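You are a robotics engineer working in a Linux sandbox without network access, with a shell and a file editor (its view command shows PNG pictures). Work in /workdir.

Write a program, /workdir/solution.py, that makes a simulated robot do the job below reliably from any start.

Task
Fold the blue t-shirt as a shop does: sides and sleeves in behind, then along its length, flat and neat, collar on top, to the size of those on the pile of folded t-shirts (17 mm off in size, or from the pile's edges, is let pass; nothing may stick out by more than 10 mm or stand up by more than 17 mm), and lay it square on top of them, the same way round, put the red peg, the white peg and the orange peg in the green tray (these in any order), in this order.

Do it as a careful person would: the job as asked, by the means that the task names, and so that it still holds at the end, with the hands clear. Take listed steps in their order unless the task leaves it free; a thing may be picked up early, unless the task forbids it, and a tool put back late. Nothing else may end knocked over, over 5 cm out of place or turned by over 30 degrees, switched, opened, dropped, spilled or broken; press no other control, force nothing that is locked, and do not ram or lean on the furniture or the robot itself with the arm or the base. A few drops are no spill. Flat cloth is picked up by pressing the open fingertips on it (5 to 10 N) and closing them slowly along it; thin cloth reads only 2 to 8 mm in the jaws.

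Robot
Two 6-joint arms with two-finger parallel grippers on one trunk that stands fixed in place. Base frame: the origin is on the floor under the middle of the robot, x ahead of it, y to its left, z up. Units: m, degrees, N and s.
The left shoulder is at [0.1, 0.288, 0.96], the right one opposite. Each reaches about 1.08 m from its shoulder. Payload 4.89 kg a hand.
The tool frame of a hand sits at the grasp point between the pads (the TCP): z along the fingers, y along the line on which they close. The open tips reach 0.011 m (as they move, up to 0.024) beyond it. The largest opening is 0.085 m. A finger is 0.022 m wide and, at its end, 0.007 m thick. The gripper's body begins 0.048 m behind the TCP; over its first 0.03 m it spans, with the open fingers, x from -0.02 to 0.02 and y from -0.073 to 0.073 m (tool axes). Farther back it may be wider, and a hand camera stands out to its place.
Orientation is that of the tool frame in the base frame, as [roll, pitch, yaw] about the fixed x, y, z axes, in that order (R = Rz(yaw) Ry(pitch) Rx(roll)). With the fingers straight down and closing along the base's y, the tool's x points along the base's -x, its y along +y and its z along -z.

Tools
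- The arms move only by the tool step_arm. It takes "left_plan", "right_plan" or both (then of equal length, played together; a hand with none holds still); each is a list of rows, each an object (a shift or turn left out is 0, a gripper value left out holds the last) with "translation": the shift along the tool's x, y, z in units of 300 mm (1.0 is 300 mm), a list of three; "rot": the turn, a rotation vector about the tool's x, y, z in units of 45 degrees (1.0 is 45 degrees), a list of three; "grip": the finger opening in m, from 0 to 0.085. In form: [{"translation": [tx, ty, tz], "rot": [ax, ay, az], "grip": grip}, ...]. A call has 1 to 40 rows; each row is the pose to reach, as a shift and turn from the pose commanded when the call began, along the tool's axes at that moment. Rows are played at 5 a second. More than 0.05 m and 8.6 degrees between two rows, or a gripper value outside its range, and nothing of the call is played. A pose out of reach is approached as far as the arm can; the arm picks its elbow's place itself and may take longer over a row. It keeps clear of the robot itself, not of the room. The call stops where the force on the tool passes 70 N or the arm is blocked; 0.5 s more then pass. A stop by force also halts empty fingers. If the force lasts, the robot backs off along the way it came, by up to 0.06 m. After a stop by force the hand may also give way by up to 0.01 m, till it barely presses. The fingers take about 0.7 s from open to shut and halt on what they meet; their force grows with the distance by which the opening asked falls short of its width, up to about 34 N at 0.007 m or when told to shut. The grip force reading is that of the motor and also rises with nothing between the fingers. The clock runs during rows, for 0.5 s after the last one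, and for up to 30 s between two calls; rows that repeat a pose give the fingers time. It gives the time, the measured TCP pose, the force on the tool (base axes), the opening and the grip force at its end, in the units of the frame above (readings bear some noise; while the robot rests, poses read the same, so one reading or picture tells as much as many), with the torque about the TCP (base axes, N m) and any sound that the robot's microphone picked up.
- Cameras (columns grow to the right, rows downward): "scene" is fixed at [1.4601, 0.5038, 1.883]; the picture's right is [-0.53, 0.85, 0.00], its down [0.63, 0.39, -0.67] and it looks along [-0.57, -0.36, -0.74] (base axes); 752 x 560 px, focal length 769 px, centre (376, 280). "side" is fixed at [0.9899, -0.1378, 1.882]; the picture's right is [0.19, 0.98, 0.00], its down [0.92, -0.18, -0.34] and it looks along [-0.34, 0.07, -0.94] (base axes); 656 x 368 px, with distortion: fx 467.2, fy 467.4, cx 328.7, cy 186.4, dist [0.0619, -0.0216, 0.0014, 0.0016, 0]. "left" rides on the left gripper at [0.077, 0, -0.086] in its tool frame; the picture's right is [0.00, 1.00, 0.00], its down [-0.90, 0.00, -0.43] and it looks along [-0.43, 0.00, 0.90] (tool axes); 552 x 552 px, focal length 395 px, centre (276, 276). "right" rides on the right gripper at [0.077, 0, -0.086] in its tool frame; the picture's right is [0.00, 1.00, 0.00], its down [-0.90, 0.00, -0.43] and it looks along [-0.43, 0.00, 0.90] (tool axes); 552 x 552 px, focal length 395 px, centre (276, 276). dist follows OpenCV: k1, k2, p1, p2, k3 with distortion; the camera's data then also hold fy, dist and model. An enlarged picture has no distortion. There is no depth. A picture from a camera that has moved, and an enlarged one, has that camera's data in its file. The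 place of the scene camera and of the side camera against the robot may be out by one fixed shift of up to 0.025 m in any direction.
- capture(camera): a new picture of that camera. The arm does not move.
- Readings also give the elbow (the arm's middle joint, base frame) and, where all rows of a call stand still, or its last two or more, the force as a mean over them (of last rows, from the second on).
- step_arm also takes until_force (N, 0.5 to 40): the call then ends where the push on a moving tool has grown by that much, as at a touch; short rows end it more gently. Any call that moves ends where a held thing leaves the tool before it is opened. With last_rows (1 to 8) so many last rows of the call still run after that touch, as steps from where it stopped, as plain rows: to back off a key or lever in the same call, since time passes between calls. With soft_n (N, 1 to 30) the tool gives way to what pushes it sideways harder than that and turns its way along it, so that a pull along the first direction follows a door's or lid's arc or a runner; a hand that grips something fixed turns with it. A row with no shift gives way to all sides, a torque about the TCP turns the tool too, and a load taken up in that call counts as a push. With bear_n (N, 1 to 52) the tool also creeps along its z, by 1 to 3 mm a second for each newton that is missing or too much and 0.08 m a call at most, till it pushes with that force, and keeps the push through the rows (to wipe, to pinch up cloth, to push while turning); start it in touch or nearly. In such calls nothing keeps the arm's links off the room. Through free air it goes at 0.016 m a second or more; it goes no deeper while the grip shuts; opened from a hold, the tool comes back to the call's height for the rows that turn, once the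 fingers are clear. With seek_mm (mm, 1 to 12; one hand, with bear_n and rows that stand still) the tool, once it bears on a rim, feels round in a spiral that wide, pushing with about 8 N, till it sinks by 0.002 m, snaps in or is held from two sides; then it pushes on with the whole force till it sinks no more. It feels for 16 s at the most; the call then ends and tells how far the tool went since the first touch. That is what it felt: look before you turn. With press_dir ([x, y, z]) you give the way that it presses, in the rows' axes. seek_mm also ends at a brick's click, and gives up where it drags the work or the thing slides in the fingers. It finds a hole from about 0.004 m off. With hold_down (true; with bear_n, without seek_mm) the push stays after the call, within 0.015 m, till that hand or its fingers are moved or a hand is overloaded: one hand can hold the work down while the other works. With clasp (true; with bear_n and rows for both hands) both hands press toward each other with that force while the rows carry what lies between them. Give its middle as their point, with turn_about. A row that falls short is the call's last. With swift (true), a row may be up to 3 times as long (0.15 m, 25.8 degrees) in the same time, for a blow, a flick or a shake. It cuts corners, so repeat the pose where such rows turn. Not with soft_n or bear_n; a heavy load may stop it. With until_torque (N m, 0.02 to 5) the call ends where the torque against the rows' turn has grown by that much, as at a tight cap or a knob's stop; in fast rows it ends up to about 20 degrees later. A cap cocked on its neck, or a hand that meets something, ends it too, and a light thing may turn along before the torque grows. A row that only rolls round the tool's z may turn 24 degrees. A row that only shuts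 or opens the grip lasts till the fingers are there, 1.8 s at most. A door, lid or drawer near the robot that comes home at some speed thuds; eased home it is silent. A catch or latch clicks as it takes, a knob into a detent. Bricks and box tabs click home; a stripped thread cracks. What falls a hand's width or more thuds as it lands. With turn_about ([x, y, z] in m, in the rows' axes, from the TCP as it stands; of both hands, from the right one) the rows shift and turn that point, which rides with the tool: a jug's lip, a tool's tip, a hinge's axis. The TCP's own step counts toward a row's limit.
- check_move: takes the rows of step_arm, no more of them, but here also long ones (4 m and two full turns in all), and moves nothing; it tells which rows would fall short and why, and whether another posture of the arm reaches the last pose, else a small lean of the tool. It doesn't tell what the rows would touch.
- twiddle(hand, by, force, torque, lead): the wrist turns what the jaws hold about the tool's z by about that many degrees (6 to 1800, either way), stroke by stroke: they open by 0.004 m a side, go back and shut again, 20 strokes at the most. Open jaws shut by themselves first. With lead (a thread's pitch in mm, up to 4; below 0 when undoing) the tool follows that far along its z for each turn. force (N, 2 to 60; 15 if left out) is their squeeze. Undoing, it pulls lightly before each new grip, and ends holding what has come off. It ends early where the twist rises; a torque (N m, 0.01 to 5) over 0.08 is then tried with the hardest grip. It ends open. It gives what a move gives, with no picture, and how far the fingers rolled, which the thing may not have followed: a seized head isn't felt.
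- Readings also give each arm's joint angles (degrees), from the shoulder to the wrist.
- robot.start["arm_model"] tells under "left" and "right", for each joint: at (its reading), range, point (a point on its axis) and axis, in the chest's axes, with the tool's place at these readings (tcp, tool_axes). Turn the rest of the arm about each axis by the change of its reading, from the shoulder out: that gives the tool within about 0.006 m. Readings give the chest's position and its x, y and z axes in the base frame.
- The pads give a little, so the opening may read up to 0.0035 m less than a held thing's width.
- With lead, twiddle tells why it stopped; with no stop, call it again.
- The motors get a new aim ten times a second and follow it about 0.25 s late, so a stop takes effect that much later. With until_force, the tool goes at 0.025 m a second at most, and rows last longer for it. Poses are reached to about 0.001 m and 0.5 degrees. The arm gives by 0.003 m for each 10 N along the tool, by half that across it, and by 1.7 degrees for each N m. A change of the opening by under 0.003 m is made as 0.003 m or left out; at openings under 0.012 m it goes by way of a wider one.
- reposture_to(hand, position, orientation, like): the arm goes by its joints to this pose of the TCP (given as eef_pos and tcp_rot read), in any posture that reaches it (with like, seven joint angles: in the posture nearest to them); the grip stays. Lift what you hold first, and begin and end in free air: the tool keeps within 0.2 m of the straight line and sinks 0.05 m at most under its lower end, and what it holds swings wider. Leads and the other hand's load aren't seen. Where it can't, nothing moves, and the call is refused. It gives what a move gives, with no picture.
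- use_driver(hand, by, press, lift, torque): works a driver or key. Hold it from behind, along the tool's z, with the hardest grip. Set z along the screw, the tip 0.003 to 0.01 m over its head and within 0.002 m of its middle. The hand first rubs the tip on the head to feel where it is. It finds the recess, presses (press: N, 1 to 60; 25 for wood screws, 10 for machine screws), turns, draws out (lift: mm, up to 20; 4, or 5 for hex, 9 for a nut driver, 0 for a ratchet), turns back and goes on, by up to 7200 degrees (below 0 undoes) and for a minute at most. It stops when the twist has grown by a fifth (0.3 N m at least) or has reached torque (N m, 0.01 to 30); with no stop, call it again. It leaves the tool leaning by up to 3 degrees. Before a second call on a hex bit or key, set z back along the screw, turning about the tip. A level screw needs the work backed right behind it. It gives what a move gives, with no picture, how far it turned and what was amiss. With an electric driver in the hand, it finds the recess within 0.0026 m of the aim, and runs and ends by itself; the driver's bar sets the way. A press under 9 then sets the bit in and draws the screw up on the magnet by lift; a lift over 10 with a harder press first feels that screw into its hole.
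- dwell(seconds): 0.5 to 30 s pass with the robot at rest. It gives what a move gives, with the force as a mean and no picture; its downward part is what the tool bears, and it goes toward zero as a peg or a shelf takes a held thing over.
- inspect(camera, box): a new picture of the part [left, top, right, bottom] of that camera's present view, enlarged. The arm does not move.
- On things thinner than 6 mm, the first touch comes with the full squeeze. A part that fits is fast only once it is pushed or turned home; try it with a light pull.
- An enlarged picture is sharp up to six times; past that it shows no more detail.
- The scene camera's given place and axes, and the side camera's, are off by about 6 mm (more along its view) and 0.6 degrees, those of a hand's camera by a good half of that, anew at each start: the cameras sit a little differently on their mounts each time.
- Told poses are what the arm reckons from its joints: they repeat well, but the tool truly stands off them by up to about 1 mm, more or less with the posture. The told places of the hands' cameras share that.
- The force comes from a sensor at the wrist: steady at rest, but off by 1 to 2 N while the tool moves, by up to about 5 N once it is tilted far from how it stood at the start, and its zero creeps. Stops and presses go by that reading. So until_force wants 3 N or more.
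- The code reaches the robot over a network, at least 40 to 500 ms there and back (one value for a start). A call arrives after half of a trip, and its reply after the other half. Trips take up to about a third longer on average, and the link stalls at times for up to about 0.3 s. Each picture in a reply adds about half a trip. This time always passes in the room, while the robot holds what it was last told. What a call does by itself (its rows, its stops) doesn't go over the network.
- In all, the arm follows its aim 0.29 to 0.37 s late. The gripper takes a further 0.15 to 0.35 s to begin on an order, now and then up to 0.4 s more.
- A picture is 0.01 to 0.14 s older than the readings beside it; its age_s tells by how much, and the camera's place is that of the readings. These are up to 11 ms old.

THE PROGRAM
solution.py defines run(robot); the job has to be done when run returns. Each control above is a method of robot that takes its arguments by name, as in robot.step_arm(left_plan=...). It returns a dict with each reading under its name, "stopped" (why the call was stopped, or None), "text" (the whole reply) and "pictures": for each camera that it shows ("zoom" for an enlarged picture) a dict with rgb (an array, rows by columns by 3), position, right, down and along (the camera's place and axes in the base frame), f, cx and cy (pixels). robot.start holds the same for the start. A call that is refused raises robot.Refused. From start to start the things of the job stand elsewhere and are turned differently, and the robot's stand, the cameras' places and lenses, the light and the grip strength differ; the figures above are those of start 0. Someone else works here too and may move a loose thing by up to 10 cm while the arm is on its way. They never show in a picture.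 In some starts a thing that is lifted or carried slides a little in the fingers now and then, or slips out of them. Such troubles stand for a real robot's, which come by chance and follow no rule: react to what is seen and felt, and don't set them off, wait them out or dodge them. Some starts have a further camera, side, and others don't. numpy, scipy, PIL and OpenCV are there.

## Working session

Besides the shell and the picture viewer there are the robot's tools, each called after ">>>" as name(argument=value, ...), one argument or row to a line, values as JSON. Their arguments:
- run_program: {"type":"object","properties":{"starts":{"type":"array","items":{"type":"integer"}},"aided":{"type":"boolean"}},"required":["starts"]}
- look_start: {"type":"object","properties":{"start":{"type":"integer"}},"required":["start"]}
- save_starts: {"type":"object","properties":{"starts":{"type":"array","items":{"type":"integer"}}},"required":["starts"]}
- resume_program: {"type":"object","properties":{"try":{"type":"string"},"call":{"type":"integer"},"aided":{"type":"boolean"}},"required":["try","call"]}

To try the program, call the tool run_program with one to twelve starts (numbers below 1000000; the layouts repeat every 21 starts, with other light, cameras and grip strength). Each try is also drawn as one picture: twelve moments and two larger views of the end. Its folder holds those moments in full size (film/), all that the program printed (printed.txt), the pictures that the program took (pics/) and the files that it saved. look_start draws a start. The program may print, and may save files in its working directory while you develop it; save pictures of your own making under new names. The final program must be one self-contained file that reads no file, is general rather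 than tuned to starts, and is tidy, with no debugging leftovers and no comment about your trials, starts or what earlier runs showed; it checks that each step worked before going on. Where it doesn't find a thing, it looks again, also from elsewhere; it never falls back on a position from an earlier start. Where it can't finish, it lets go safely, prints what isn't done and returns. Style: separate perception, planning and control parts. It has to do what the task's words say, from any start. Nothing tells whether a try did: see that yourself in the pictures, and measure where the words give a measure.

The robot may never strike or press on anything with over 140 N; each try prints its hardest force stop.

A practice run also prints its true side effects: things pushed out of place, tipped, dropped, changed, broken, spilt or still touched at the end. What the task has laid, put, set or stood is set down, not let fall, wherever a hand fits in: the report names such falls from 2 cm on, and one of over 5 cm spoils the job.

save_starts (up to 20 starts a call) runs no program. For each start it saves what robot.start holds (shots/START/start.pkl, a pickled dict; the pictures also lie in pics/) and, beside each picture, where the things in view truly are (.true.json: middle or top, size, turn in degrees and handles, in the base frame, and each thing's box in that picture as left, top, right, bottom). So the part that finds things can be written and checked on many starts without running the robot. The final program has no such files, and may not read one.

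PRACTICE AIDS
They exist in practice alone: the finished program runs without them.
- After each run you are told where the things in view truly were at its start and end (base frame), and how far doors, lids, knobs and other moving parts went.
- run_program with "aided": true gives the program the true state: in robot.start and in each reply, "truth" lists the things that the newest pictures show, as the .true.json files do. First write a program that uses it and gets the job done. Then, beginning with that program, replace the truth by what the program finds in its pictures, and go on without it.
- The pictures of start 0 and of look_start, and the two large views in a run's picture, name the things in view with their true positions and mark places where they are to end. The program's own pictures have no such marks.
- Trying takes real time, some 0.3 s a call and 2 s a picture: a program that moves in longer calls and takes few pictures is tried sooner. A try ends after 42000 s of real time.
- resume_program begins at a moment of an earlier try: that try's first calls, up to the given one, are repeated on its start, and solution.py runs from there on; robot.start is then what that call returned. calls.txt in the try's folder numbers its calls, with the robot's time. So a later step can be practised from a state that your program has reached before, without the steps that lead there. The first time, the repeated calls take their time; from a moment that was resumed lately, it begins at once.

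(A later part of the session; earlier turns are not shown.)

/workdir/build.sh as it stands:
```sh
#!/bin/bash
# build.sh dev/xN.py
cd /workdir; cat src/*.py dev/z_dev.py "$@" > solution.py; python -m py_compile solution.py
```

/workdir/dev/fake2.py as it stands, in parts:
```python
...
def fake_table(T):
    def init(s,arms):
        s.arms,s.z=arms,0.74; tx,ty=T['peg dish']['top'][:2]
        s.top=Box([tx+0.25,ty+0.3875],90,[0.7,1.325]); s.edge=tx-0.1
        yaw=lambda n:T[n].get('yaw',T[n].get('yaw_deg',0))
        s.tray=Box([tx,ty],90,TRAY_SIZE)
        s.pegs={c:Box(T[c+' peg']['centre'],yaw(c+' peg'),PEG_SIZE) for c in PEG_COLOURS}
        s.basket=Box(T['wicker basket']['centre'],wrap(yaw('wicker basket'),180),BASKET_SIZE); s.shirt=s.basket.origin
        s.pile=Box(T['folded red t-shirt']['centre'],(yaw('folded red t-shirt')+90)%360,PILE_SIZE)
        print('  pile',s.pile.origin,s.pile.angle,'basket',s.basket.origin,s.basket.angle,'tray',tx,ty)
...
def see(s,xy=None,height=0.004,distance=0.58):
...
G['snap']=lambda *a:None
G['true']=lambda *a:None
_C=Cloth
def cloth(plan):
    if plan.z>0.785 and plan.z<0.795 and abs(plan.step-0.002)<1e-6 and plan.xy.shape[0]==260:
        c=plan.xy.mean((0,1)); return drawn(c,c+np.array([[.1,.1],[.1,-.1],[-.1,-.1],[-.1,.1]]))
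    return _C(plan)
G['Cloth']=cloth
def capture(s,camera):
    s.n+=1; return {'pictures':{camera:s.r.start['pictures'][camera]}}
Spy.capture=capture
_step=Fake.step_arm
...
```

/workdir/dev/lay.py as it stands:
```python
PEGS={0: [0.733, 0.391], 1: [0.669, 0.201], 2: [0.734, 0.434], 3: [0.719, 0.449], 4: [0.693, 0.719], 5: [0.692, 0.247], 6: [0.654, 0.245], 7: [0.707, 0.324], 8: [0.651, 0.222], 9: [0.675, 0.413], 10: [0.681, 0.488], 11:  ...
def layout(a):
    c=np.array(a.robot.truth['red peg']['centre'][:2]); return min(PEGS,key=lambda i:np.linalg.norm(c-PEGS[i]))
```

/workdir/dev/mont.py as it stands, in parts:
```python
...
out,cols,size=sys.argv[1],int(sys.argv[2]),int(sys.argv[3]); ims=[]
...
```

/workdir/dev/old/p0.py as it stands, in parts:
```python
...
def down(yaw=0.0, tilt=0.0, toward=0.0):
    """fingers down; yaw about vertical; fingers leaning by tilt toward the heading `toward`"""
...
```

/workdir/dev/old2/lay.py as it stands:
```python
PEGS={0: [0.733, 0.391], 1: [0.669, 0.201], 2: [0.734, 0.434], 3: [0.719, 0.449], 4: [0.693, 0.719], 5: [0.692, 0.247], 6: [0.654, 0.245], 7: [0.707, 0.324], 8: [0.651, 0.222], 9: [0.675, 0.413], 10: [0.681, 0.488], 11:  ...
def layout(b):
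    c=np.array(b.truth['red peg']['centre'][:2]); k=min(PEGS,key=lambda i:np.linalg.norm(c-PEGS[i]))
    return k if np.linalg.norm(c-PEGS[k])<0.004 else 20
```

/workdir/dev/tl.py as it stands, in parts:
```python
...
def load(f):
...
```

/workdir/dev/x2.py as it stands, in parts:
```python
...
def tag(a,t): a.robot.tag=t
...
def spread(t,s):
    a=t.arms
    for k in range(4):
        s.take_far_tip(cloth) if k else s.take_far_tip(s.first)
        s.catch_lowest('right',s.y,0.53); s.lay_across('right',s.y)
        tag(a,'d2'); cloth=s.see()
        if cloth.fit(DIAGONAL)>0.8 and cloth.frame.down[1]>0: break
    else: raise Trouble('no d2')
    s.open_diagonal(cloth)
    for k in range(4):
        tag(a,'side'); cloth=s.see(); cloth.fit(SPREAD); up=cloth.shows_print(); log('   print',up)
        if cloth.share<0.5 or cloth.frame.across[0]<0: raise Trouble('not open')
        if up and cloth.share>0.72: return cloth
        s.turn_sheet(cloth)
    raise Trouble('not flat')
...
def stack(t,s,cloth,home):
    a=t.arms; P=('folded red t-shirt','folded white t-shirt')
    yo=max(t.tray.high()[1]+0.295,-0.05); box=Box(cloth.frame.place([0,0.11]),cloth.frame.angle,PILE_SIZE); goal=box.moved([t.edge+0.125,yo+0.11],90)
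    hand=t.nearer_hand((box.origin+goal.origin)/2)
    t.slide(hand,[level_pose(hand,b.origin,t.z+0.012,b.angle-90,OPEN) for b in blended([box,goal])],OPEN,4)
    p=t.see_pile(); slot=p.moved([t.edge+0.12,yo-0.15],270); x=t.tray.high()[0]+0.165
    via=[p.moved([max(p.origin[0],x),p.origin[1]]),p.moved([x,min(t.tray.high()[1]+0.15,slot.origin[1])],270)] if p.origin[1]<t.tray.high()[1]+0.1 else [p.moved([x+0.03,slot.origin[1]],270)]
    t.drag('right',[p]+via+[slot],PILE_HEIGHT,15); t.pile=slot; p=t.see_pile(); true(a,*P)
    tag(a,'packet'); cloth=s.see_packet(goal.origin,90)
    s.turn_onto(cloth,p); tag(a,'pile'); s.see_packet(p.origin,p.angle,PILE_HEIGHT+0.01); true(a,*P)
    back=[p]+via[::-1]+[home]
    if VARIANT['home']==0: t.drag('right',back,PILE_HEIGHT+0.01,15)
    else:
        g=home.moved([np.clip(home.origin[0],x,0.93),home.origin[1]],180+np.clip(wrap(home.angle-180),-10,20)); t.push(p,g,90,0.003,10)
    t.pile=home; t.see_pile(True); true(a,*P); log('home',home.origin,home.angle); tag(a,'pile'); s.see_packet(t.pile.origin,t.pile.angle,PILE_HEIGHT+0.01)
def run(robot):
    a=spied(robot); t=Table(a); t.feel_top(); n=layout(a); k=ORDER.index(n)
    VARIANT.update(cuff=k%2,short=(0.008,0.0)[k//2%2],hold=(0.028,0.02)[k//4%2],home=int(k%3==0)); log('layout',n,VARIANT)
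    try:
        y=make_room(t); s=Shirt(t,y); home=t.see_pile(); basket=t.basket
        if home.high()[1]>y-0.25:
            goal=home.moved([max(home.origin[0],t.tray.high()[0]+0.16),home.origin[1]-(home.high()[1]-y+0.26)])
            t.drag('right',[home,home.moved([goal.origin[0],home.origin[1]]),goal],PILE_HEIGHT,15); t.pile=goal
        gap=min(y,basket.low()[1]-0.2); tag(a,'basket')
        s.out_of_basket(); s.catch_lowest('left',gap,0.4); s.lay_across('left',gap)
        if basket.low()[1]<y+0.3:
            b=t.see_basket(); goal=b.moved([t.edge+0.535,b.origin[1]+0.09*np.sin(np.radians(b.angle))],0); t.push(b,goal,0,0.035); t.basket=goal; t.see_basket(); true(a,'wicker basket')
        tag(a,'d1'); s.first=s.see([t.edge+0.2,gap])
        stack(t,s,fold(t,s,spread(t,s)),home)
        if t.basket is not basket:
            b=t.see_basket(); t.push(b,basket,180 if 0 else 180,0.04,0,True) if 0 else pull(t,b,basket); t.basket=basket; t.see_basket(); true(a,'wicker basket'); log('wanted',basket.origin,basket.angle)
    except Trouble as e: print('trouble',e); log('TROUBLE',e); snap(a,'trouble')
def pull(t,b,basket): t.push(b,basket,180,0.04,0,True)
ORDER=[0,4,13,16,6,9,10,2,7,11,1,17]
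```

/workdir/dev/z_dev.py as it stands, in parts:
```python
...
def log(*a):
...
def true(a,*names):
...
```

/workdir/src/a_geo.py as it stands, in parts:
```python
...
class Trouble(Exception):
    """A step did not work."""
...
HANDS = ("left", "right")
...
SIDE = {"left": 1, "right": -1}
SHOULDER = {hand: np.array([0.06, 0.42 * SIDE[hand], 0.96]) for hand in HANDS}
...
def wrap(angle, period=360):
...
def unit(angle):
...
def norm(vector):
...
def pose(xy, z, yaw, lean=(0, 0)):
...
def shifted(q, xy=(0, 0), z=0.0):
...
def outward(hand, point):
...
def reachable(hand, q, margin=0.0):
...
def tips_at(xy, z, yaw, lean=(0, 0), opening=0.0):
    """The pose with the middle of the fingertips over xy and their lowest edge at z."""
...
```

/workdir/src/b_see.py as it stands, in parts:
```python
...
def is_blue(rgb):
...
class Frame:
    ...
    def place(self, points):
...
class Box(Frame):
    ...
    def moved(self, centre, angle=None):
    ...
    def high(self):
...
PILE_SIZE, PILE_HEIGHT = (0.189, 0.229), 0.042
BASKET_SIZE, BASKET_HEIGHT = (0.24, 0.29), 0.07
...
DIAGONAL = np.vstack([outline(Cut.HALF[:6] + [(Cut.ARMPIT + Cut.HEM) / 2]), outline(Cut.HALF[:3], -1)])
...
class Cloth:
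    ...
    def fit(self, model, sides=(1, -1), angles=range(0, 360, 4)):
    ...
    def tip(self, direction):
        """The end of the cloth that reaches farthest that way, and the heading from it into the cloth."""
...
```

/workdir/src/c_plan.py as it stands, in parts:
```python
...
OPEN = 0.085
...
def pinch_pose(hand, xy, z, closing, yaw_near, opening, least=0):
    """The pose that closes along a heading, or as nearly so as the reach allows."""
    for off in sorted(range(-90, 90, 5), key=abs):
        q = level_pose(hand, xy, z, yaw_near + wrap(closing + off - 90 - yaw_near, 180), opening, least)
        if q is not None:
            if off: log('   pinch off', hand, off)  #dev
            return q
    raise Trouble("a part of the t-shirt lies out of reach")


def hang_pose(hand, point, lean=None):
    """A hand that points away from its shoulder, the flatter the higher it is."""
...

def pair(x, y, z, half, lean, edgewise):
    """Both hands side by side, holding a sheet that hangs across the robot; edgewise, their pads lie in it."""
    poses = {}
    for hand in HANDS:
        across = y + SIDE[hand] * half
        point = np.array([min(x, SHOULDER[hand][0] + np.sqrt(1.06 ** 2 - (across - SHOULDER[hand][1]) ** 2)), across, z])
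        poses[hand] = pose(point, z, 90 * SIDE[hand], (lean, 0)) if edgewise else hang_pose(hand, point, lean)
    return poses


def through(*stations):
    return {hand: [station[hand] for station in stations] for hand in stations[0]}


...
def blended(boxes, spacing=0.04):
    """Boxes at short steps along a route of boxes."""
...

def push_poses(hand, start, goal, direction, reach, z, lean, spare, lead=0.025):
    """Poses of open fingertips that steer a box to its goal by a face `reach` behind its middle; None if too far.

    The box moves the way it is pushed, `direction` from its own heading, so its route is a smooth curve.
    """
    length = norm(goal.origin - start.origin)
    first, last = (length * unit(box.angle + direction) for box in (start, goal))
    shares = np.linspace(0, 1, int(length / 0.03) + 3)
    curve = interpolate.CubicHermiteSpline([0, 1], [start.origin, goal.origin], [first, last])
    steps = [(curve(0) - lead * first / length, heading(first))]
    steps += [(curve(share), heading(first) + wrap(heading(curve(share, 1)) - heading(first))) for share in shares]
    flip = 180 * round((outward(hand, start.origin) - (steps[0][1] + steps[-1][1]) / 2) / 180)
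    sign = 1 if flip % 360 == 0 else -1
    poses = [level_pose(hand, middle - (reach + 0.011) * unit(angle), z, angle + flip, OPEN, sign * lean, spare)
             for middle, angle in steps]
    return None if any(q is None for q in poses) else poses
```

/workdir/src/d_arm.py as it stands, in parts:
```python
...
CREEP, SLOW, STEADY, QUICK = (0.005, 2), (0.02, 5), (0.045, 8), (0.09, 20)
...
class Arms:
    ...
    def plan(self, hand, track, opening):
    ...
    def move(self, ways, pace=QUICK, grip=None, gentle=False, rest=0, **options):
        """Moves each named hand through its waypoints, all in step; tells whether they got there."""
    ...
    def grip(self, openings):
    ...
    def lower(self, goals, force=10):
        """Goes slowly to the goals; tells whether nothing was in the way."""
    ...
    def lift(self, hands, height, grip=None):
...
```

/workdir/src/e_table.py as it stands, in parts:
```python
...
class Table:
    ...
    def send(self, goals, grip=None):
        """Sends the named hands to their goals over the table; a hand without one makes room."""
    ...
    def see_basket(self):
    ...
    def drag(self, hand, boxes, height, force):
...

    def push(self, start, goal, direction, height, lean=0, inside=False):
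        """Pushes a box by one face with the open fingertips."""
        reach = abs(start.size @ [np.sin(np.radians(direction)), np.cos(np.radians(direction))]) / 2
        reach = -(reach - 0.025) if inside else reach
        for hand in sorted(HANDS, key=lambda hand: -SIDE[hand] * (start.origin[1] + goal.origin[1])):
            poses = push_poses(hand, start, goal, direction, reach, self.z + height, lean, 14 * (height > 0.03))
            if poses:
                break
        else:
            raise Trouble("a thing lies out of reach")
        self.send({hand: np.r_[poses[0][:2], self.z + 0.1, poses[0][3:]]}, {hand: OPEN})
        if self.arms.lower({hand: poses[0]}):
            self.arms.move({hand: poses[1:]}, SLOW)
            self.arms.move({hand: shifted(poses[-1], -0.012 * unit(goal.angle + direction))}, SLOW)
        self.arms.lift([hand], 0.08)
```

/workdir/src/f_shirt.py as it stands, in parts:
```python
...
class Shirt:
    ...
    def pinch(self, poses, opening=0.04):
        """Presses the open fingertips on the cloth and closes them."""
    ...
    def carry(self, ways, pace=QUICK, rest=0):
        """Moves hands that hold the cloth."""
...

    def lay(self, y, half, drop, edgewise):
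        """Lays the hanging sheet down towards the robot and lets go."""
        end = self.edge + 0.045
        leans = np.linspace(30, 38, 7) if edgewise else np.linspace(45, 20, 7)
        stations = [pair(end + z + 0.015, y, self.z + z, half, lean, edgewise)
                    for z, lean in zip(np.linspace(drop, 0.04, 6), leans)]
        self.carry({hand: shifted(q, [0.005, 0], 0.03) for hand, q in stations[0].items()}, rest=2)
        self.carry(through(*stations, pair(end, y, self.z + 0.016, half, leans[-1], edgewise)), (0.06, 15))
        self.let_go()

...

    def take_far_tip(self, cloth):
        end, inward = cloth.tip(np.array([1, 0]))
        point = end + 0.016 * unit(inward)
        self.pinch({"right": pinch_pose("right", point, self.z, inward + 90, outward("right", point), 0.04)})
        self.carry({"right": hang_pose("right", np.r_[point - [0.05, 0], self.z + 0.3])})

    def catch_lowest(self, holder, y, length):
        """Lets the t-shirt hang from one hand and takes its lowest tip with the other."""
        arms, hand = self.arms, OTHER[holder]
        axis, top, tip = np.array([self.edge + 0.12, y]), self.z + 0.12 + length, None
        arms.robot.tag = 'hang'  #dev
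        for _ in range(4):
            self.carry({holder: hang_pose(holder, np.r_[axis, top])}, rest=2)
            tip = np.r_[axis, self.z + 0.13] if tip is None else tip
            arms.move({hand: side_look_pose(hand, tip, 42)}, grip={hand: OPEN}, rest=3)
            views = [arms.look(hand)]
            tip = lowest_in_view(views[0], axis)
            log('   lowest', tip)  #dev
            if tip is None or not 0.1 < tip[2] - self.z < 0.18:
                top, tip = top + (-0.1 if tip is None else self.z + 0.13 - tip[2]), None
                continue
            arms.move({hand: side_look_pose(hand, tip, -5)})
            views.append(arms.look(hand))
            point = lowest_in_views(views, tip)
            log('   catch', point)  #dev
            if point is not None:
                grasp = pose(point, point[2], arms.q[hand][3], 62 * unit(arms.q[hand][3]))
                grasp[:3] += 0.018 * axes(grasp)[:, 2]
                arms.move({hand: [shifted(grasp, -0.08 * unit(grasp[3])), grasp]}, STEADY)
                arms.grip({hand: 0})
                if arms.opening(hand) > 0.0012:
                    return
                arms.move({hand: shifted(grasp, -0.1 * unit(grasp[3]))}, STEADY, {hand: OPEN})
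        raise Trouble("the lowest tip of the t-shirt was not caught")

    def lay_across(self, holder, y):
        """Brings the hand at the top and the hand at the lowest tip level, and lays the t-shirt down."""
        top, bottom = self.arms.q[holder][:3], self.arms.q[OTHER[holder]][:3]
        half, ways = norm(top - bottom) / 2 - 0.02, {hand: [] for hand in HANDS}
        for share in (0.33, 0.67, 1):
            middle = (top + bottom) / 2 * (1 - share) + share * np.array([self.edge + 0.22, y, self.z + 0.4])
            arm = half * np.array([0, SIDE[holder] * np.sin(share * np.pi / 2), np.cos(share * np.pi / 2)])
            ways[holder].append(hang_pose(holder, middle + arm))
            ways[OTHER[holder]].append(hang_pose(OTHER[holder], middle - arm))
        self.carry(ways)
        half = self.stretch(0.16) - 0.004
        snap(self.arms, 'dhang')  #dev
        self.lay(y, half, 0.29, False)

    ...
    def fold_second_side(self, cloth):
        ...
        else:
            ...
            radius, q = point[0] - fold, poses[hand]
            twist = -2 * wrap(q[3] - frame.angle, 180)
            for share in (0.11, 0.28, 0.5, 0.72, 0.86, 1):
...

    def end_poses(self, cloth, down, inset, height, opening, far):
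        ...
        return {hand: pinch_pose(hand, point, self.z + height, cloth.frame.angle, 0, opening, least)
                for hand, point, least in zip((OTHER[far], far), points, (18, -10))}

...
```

```bash
cd /workdir; python - <<'EOF'
import re
p='src/f_shirt.py'; s=open(p).read()
old=s[s.index("    def take_far_tip"):s.index("    def catch_lowest")]
new='''    def take_far_tip(self, cloth):
        """Lifts the t-shirt by its farthest tip, with the right hand if it gets there; gives the hand."""
        end, inward = cloth.tip(np.array([1, 0]))
        point = end + 0.016 * unit(inward)
        hand = "right" if norm(point - SHOULDER["right"][:2]) < 1.01 else "left"
        self.pinch({hand: pinch_pose(hand, point, self.z, inward + 90, outward(hand, point), 0.04)})
        self.carry({hand: hang_pose(hand, np.r_[point - [0.05, 0], self.z + 0.3])})
        return hand

'''
s=s.replace(old,new); open(p,'w').write(s)
p='dev/x2.py'; s=open(p).read()
s=s.replace("""        s.take_far_tip(cloth) if k else s.take_far_tip(s.first)
        s.catch_lowest('right',s.y,0.53); s.lay_across('right',s.y)
        tag(a,'d2'); cloth=s.see()
        if cloth.fit(DIAGONAL)>0.8 and cloth.frame.down[1]>0: break""","""        h=s.take_far_tip(cloth if k else s.first); y=max(t.tray.high()[1]+0.24,t.pile.high()[1]+0.22,-0.06) if h=='right' else s.y
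        s.catch_lowest(h,y,0.53); s.lay_across(h,y)
        tag(a,'d2'); cloth=s.see([t.edge+0.2,y])
        if cloth.fit(DIAGONAL)>0.8 and cloth.frame.down[1]>0: break""").replace("for k in range(4):\n        h=","for k in range(5):\n        h=")
s=s.replace("b=t.see_basket(); t.push(b,basket,180 if 0 else 180,0.04,0,True) if 0 else pull(t,b,basket);","b=t.see_basket(); pull(t,b,basket);")
open(p,'w').write(s)
p='dev/fake2.py'; s=open(p).read()
s=s.replace("(yaw('folded red t-shirt')+90)%360","(yaw('folded red t-shirt')+270)%360").replace("plan.xy.shape[0]==260","plan.xy.shape[0] in (259,260)")
s=s.replace("G['true']=lambda *a:None","G['true']=lambda *a:None\n_log0=G['log']\ndef lg(*a):\n    if 'pinch off' in str(a[0]) or 'stage' in str(a[0]): print(*a)\n    _log0(*a)\nG['log']=lg\n_T=G['Trouble'].__init__\ndef ti(s,*a):\n    print('   at',[f.name for f in traceback.extract_stack()[-6:-1]]); _T(s,*a)\nG['Trouble'].__init__=ti")
open(p,'w').write(s)
EOF
./build.sh dev/lay.py dev/x2.py; time python dev/fake2.py "[0,4,13,16,6,9,10,2,7,11,1,17]" 2>&1 | head -150
```

```text
<string>:1002: RuntimeWarning: Mean of empty slice.
numpy/_core/_methods.py:136: RuntimeWarning: invalid value encountered in divide
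  ret = um.true_divide(
Traceback (most recent call last):
  File "<string>", line 794, in send
  File "<string>", line 723, in travel
  File "<string>", line 709, in move
ValueError: cannot convert float NaN to integer
Traceback (most recent call last):
  File "<string>", line 794, in send
  File "<string>", line 723, in travel
  File "<string>", line 709, in move
ValueError: cannot convert float NaN to integer
layout 0
  pile [ 1.025 -0.428] 163.0 basket [0.955 0.284] -7.0 tray 0.73 -0.54
stage 0.0
   pinch off right 20
   pinch off right 35
  REACH 121 right 28 [   0.753   -0.062    0.75  -155.113   39.817    0.116]
  REACH 121 right 29 [   0.753   -0.062    0.747 -156.472   39.999    0.213]
  REACH 122 right 0 [   0.753   -0.062    0.75  -156.472   39.999    0.213]
  REACH 122 right 1 [   0.753   -0.062    0.75  -156.472   39.999    0.213]
  REACH 122 right 2 [   0.753   -0.062    0.75  -156.472   39.999    0.213]
  REACH 123 right 0 [   0.748   -0.062    0.749 -156.472   35.038    0.187]
  REACH 123 right 1 [   0.744   -0.062    0.748 -156.472   30.076    0.16 ]
  REACH 123 right 2 [   0.739   -0.062    0.747 -156.472   25.114    0.134]
  REACH 123 right 3 [   0.734   -0.062    0.746 -156.472   20.153    0.107]
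  REACH 123 right 4 [   0.73    -0.062    0.745 -156.472   15.191    0.081]
  REACH 123 right 5 [   0.72    -0.062    0.744 -156.472   12.       0.064]
  REACH 123 right 6 [   0.7     -0.062    0.744 -156.472   12.       0.064]
  REACH 123 right 7 [   0.688   -0.062    0.755 -156.472   12.       0.064]
  REACH 123 right 8 [   0.682   -0.062    0.774 -156.472   12.       0.064]
  REACH 124 right 0 [   0.682   -0.062    0.856 -156.472   12.       0.064]
  clock 330 calls 176
layout 4
  pile [ 0.955 -0.068] 197.0 basket [0.906 0.586] -3.0 tray 0.68 -0.19
stage 0.16
   pinch off right 45
  REACH 79 right 8 [   0.864    0.111    0.901 -158.419   32.511    4.771]
  REACH 88 right 4 [   0.844    0.124    0.96  -147.489   33.956    3.68 ]
   pinch off right -15
  clock 331 calls 175
layout 13
  pile [ 0.896 -0.762] 187.0 basket [0.902 0.019] -4.0 tray 0.68 -0.79
stage -0.161
  clock 72 calls 39
layout 16
  pile [ 0.909 -0.734] 213.0 basket [ 0.899 -0.008] 14.0 tray 0.68 -0.79
stage -0.188
  clock 65 calls 34
layout 6
  pile [ 1.007 -0.692] 159.0 basket [0.91  0.114] 13.0 tray 0.68 -0.69
stage -0.06599999999999999
   pinch off right -55
  clock 346 calls 178
layout 9
  pile [ 0.924 -0.414] 159.0 basket [0.905 0.292] -7.0 tray 0.68 -0.49
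stage 0.0
  clock 328 calls 175
layout 10
  pile [ 0.925 -0.288] 167.0 basket [0.905 0.444] 2.0 tray 0.68 -0.39
stage 0.08983486684457731
   pinch off right 25
   pinch off right -35
   at ['<module>', 'run', 'stack', 'push']
trouble a thing lies out of reach
  clock 346 calls 190
layout 2
  pile [ 0.968 -0.473] 164.0 basket [0.957 0.373] -17.0 tray 0.73 -0.44
stage 0.0
   pinch off right 20
   pinch off right -15
  clock 327 calls 175
layout 7
  pile [ 0.952 -0.602] 185.0 basket [0.954 0.146] 11.0 tray 0.73 -0.64
stage -0.034
   pinch off right 25
   pinch off right -80
   at ['<module>', 'run', 'pull', 'push']
trouble a thing lies out of reach
  clock 342 calls 179
layout 11
  pile [ 0.97 -0.19] 208.0 basket [0.95  0.531] -8.0 tray 0.73 -0.24
stage 0.16
   at ['<module>', 'run', 'spread', 'open_diagonal', 'pinch_pose']
trouble a part of the t-shirt lies out of reach
  clock 133 calls 73
layout 1
  pile [ 0.936 -0.622] 196.0 basket [0.913 0.08 ] 17.0 tray 0.68 -0.74
stage -0.09999999999999999
   pinch off right -30
  clock 340 calls 176
layout 17
  pile [ 1.001 -0.532] 177.0 basket [0.899 0.337] 9.0 tray 0.68 -0.49
stage 0.0
  clock 314 calls 166
real	0m32.468s
user	0m32.042s
sys	0m0.534s
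```

```bash
cd /workdir; python - <<'EOF'
p='src/f_shirt.py'; s=open(p).read()
s=s.replace('''    def lay(self, y, half, drop, edgewise):
        """Lays the hanging sheet down towards the robot and lets go."""
        end = self.edge + 0.045
''','''    def lay(self, y, half, drop, edgewise, skew=0.0):
        """Lays the hanging sheet down towards the robot and lets go; skew brings the right hand nearer."""
        end = self.edge + 0.045
''')
s=s.replace('''        stations = [pair(end + z + 0.015, y, self.z + z, half, lean, edgewise)
                    for z, lean in zip(np.linspace(drop, 0.04, 6), leans)]
        self.carry({hand: shifted(q, [0.005, 0], 0.03) for hand, q in stations[0].items()}, rest=2)
        self.carry(through(*stations, pair(end, y, self.z + 0.016, half, leans[-1], edgewise)), (0.06, 15))
''','''        stations = [pair(end + z + 0.015, y, self.z + z, half, lean, edgewise, skew)
                    for z, lean in zip(np.linspace(drop, 0.04, 6), leans)]
        self.carry({hand: shifted(q, [0.005, 0], 0.03) for hand, q in stations[0].items()}, rest=2)
        self.carry(through(*stations, pair(end, y, self.z + 0.016, half, leans[-1], edgewise, skew)), (0.06, 15))
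''')
s=s.replace("def lay_across(self, holder, y):","def lay_across(self, holder, y, skew=0.0):").replace("self.lay(y, half, 0.29, False)","self.lay(y, half, 0.29, False, skew)")
s=s.replace("twist = -2 * wrap(q[3] - frame.angle, 180)","twist = 90 * SIDE[hand] + np.clip(wrap(2 * frame.angle - q[3] - 90, 180), -35, 35) - q[3]")
open(p,'w').write(s)
p='src/c_plan.py'; s=open(p).read()
old=s[s.index("def pair("):s.index("def through")]
new='''def pair(x, y, z, half, lean, edgewise, skew=0.0):
    """Both hands side by side, holding a sheet that hangs across the robot; edgewise, their pads lie in it."""
    poses = {}
    for hand in HANDS:
        across = y + SIDE[hand] * np.sqrt(half ** 2 - (skew / 2) ** 2)
        farthest = SHOULDER[hand][0] + np.sqrt(1.06 ** 2 - (across - SHOULDER[hand][1]) ** 2)
        point = np.array([min(x - skew * (hand == "right"), farthest), across, z])
        poses[hand] = pose(point, z, 90 * SIDE[hand], (lean, 0)) if edgewise else hang_pose(hand, point, lean)
    return poses


'''
s=s.replace(old,new); open(p,'w').write(s)
p='dev/x2.py'; s=open(p).read()
s=s.replace("s.lay_across(h,y)","s.lay_across(h,y,0.08*(h=='right' and t.edge+0.5*y>0.62))")
s=s.replace("(home.high()[1]-y+0.26)","(home.high()[1]-min(y-0.26,t.tray.high()[1]+0.02))")
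s=s.replace("goal=b.moved([t.edge+0.535,","goal=b.moved([min(t.edge+0.535,1.125),")
s=s.replace("""180+np.clip(wrap(home.angle-180),-10,20)); t.push(p,g,90,0.003,10)""","""180+np.clip(wrap(home.angle-180),-10,20))
        try: t.push(p,g,90,0.003,10)
        except Trouble: t.drag('right',back,PILE_HEIGHT+0.01,15)""")
open(p,'w').write(s)
p='dev/fake2.py'; s=open(p).read()
s=s.replace("plan.z>0.785 and plan.z<0.795 and ","").replace("in (259,260)","in (259,260) and not is_blue(plan.rgb)[130,130]")
open(p,'w').write(s)
EOF
./build.sh dev/lay.py dev/x2.py; time python dev/fake2.py "[0,4,13,16,6,9,10,2,7,11,1,17]" 2>&1 | head -150
```

```text
layout 0
  pile [ 1.025 -0.428] 163.0 basket [0.955 0.284] -7.0 tray 0.73 -0.54
stage 0.0
   pinch off right 20
   pinch off right 35
  clock 327 calls 176
layout 4
  pile [ 0.955 -0.068] 197.0 basket [0.906 0.586] -3.0 tray 0.68 -0.19
stage 0.16
   pinch off right 45
  REACH 79 right 8 [   0.864    0.111    0.901 -158.419   32.511    4.771]
  REACH 88 right 4 [   0.844    0.124    0.96  -147.489   33.956    3.68 ]
   pinch off right -15
  clock 331 calls 175
layout 13
  pile [ 0.896 -0.762] 187.0 basket [0.902 0.019] -4.0 tray 0.68 -0.79
stage -0.161
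  REACH 47 right 2 [ 0.576 -0.321  0.984  4.681 53.82   4.407]
  REACH 48 right 0 [ 0.595 -0.319  0.945  4.681 56.341  4.613]
   at ['<module>', 'run', 'pull', 'push']
trouble a thing lies out of reach
  clock 342 calls 177
layout 16
  pile [ 0.909 -0.734] 213.0 basket [ 0.899 -0.008] 14.0 tray 0.68 -0.79
stage -0.188
  REACH 42 right 2 [ 0.575 -0.36   0.984  0.399 53.999  0.376]
  REACH 43 right 0 [ 0.594 -0.36   0.945  0.399 56.528  0.394]
   at ['<module>', 'run', 'pull', 'push']
trouble a thing lies out of reach
  clock 333 calls 171
layout 6
  pile [ 1.007 -0.692] 159.0 basket [0.91  0.114] 13.0 tray 0.68 -0.69
stage -0.06599999999999999
   pinch off right -55
  clock 345 calls 178
layout 9
  pile [ 0.924 -0.414] 159.0 basket [0.905 0.292] -7.0 tray 0.68 -0.49
stage 0.0
  clock 327 calls 175
layout 10
  pile [ 0.925 -0.288] 167.0 basket [0.905 0.444] 2.0 tray 0.68 -0.39
stage 0.08983486684457731
   pinch off right 25
   pinch off right -35
   at ['<module>', 'run', 'stack', 'push']
  clock 374 calls 203
layout 2
  pile [ 0.968 -0.473] 164.0 basket [0.957 0.373] -17.0 tray 0.73 -0.44
stage 0.0
   pinch off right 20
   pinch off right -15
  clock 326 calls 175
layout 7
  pile [ 0.952 -0.602] 185.0 basket [0.954 0.146] 11.0 tray 0.73 -0.64
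stage -0.034
   pinch off right 25
   pinch off right -80
  clock 350 calls 185
layout 11
  pile [ 0.97 -0.19] 208.0 basket [0.95  0.531] -8.0 tray 0.73 -0.24
stage 0.16
   at ['<module>', 'run', 'spread', 'open_diagonal', 'pinch_pose']
trouble a part of the t-shirt lies out of reach
  clock 133 calls 73
layout 1
  pile [ 0.936 -0.622] 196.0 basket [0.913 0.08 ] 17.0 tray 0.68 -0.74
stage -0.09999999999999999
   pinch off right -30
  clock 339 calls 176
layout 17
  pile [ 1.001 -0.532] 177.0 basket [0.899 0.337] 9.0 tray 0.68 -0.49
stage 0.0
  clock 314 calls 166
real	0m39.914s
user	0m39.200s
sys	0m0.774s
```

```bash
cd /workdir; python - <<'EOF'
p='src/e_table.py'; s=open(p).read()
old=s[s.index("    def push(self"):]
new='''    def push(self, start, goal, direction):
        """Pushes the pile by one face with the open fingertips."""
        reach = abs(start.size @ [np.sin(np.radians(direction)), np.cos(np.radians(direction))]) / 2
        poses = push_poses("right", start, goal, direction, reach, self.z + 0.003, 10, 0)
        if not poses:
            raise Trouble("the pile lies out of reach")
        self.send({"right": np.r_[poses[0][:2], self.z + 0.1, poses[0][3:]]}, {"right": OPEN})
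        if self.arms.lower({"right": poses[0]}):
            self.arms.move({"right": poses[1:]}, SLOW)
            self.arms.move({"right": shifted(poses[-1], -0.012 * unit(goal.angle + direction))}, SLOW)
        self.arms.lift(["right"], 0.08)

    def move_basket(self, goal):
        """Slides the empty basket by its left wall."""
        arms, hand = self.arms, "left"
        for _ in range(4):
            basket = self.see_basket()
            if norm(basket.origin - goal.origin) < 0.02 and abs(basket.angle - goal.angle) < 12:
                return
            poses = rim_poses(hand, [basket, goal], self.z + BASKET_HEIGHT - 0.025)
            if not poses:
                break
            self.send({hand: shifted(poses[0], z=0.05)}, {hand: 0.05})
            if arms.lower({hand: poses[0]}):
                arms.grip({hand: 0})
                arms.move({hand: poses}, SLOW)
                arms.grip({hand: 0.04})
                self.basket = goal
            arms.lift([hand], 0.06)
        raise Trouble("the basket could not be moved")
'''
s=s.replace(old,new); open(p,'w').write(s)
p='src/c_plan.py'; s=open(p).read()
s=s.replace('''def push_poses(''','''def rim_poses(hand, boxes, z):
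    """Poses that hold a box by its left wall along its route, all with the same lean; None if out of reach."""
    for lean in range(10, 50, 3):
        poses = [tips_at(box.place([box.size[1] / 2 - 0.004, -0.045]), z, box.angle, lean * unit(box.angle))
                 for box in blended(boxes)]
        if all(reachable(hand, q, 0.004) and reachable(hand, shifted(q, z=0.05)) for q in poses):
            return poses
    return None


def push_poses(''')
s=s.replace("if off: log('   pinch off', hand, off)  #dev","if off: log('   pinch off', hand, off, xy, least)  #dev")
open(p,'w').write(s)
p='src/f_shirt.py'; s=open(p).read()
s=s.replace("axis, top, tip = np.array([self.edge + 0.12, y])","axis, top, tip = np.array([self.edge + 0.12, max(y, -0.12)])")
open(p,'w').write(s)
p='dev/x2.py'; s=open(p).read()
s=s.replace("""            b=t.see_basket(); goal=b.moved([min(t.edge+0.535,1.125),b.origin[1]+0.09*np.sin(np.radians(b.angle))],0); t.push(b,goal,0,0.035); t.basket=goal; t.see_basket(); true(a,'wicker basket')""",
"""            t.move_basket(basket.moved([t.edge+0.51,min(basket.origin[1]+0.15,t.top.high()[1]-0.11)],0)); true(a,'wicker basket')""")
s=s.replace("b=t.see_basket(); pull(t,b,basket); t.basket=basket; t.see_basket();","t.move_basket(basket);").replace("def pull(t,b,basket): t.push(b,basket,180,0.04,0,True)\n","").replace("t.push(p,g,90,0.003,10)","t.push(p,g,90)")
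open(p,'w').write(s)
EOF
grep -n "BASKET_SIZE\|def around" src/b_see.py | head; python - <<'EOF'
import json,glob
T=json.load(open(glob.glob('/workdir/runs/015_start13')[0]+'/all.json')); print(T['wicker basket'])
EOF
python dev/mont.py tmp/a.png 2 552 runs/015_start13/v011_basket.png runs/014_start7/v011_basket.png
./build.sh dev/lay.py dev/x2.py; time python dev/fake2.py "[13,16,6,7,1]" 2>&1 | head -150
```

```text
144:    def around(cls, points):
224:BASKET_SIZE, BASKET_HEIGHT = (0.24, 0.29), 0.07
289:    width, length = BASKET_SIZE
293:    return (Box(frame.place([0, length / 2]), frame.angle, BASKET_SIZE) if contrast > 0.07 else None), 1 - contrast
{'name': 'wicker basket', 'centre': [0.902, 0.019, 0.775], 'size': [0.29, 0.24, 0.07], 'yaw': -4.0, 'tilt': 0, 'foot_top_z': [0.74, 0.81]}
layout 13
  pile [ 0.896 -0.762] 187.0 basket [0.902 0.019] -4.0 tray 0.68 -0.79
stage -0.161
  clock 354 calls 185
layout 16
  pile [ 0.909 -0.734] 213.0 basket [ 0.899 -0.008] 14.0 tray 0.68 -0.79
stage -0.188
  clock 346 calls 179
layout 6
  pile [ 1.007 -0.692] 159.0 basket [0.91  0.114] 13.0 tray 0.68 -0.69
stage -0.06599999999999999
   pinch off right -55 [0.791 0.131] -10
  clock 348 calls 180
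layout 7
  pile [ 0.952 -0.602] 185.0 basket [0.954 0.146] 11.0 tray 0.73 -0.64
stage -0.034
   pinch off right 25 [ 0.977 -0.095] 0
   pinch off right -80 [0.839 0.163] -10
  clock 354 calls 187
layout 1
  pile [ 0.936 -0.622] 196.0 basket [0.913 0.08 ] 17.0 tray 0.68 -0.74
stage -0.09999999999999999
   pinch off right -30 [0.791 0.097] -10
  clock 342 calls 178
real	0m18.498s
user	0m18.171s
sys	0m0.363s
```

View /workdir/tmp/a.png

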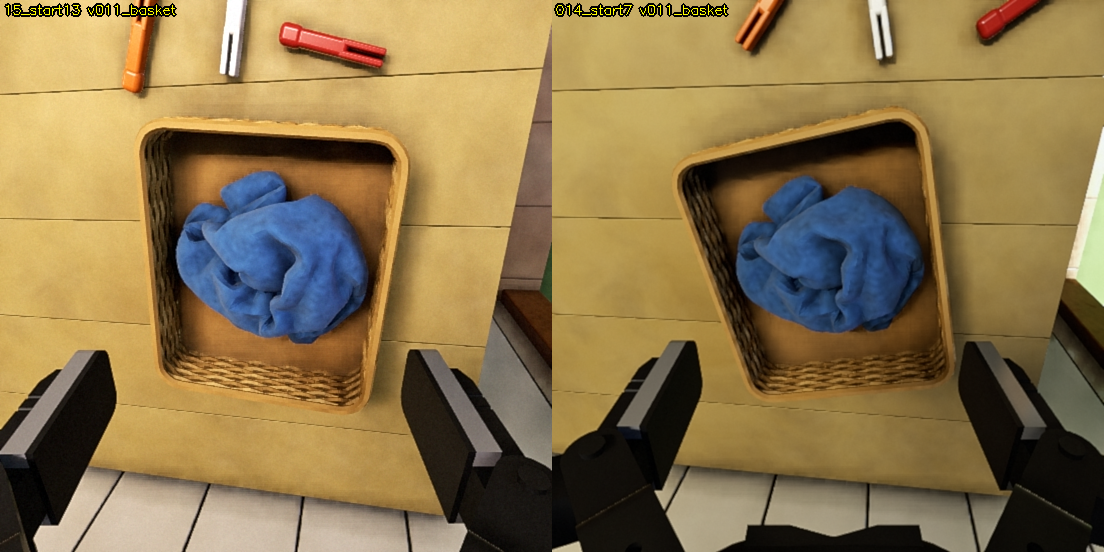

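```bash
cd /workdir; sed -i 's/box.place(\[box.size\[1\] \/ 2 - 0.004, -0.045\])/box.place([box.size[0] \/ 2 - 0.005, -0.06])/' src/c_plan.py; sed -i 's/points, (18, -10))/points, (24, 0))/' src/f_shirt.py; sed -i 's/t.edge+0.51,min/min(t.edge+0.535,1.15),min/' dev/x2.py; ./build.sh dev/lay.py dev/x2.py; time python dev/fake2.py "[0,4,13,16,6,9,10,2,7,1,17]" 2>&1 | grep -v "^  pile\|^stage"
```

```text
layout 0
   pinch off right 20 [0.952 0.014] 0
   pinch off right 35 [ 0.977 -0.061] 0
  clock 330 calls 178
layout 4
   at ['<module>', 'run', 'move_basket']
trouble the basket could not be moved
  clock 89 calls 49
layout 13
  clock 354 calls 185
layout 16
  clock 346 calls 179
layout 6
  clock 348 calls 180
layout 9
  clock 329 calls 177
layout 10
   pinch off right 25 [0.902 0.104] 0
   pinch off right -35 [0.928 0.028] 0
   at ['<module>', 'run', 'stack', 'push']
  clock 376 calls 205
layout 2
   pinch off right 20 [0.952 0.014] 0
   pinch off right -15 [ 0.995 -0.092] 0
  clock 328 calls 177
layout 7
   pinch off right 25 [ 0.977 -0.095] 0
  clock 353 calls 187
layout 1
  clock 342 calls 178
layout 17
  clock 317 calls 168
real	0m36.162s
user	0m35.319s
sys	0m0.717s
```

```bash
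cd /workdir; sed -i 's/if basket.low()\[1\]<y+0.3:/if basket.low()[1]<y+0.27:/; s/min(basket.origin\[1\]+0.15,/min(basket.origin[1]+0.15,max(basket.origin[1],0.35),/' dev/x2.py; ./build.sh dev/lay.py dev/x2.py; python dev/fake2.py "[4]" 2>&1 | grep -v "^  pile\|^stage"
```

```text
layout 4
   pinch off right 45 [0.902 0.174] 0
  REACH 72 right 8 [   0.864    0.111    0.901 -158.419   32.511    4.771]
  REACH 81 right 4 [   0.844    0.124    0.96  -147.489   33.956    3.68 ]
   pinch off right -15 [0.945 0.068] 0
  clock 306 calls 161
```

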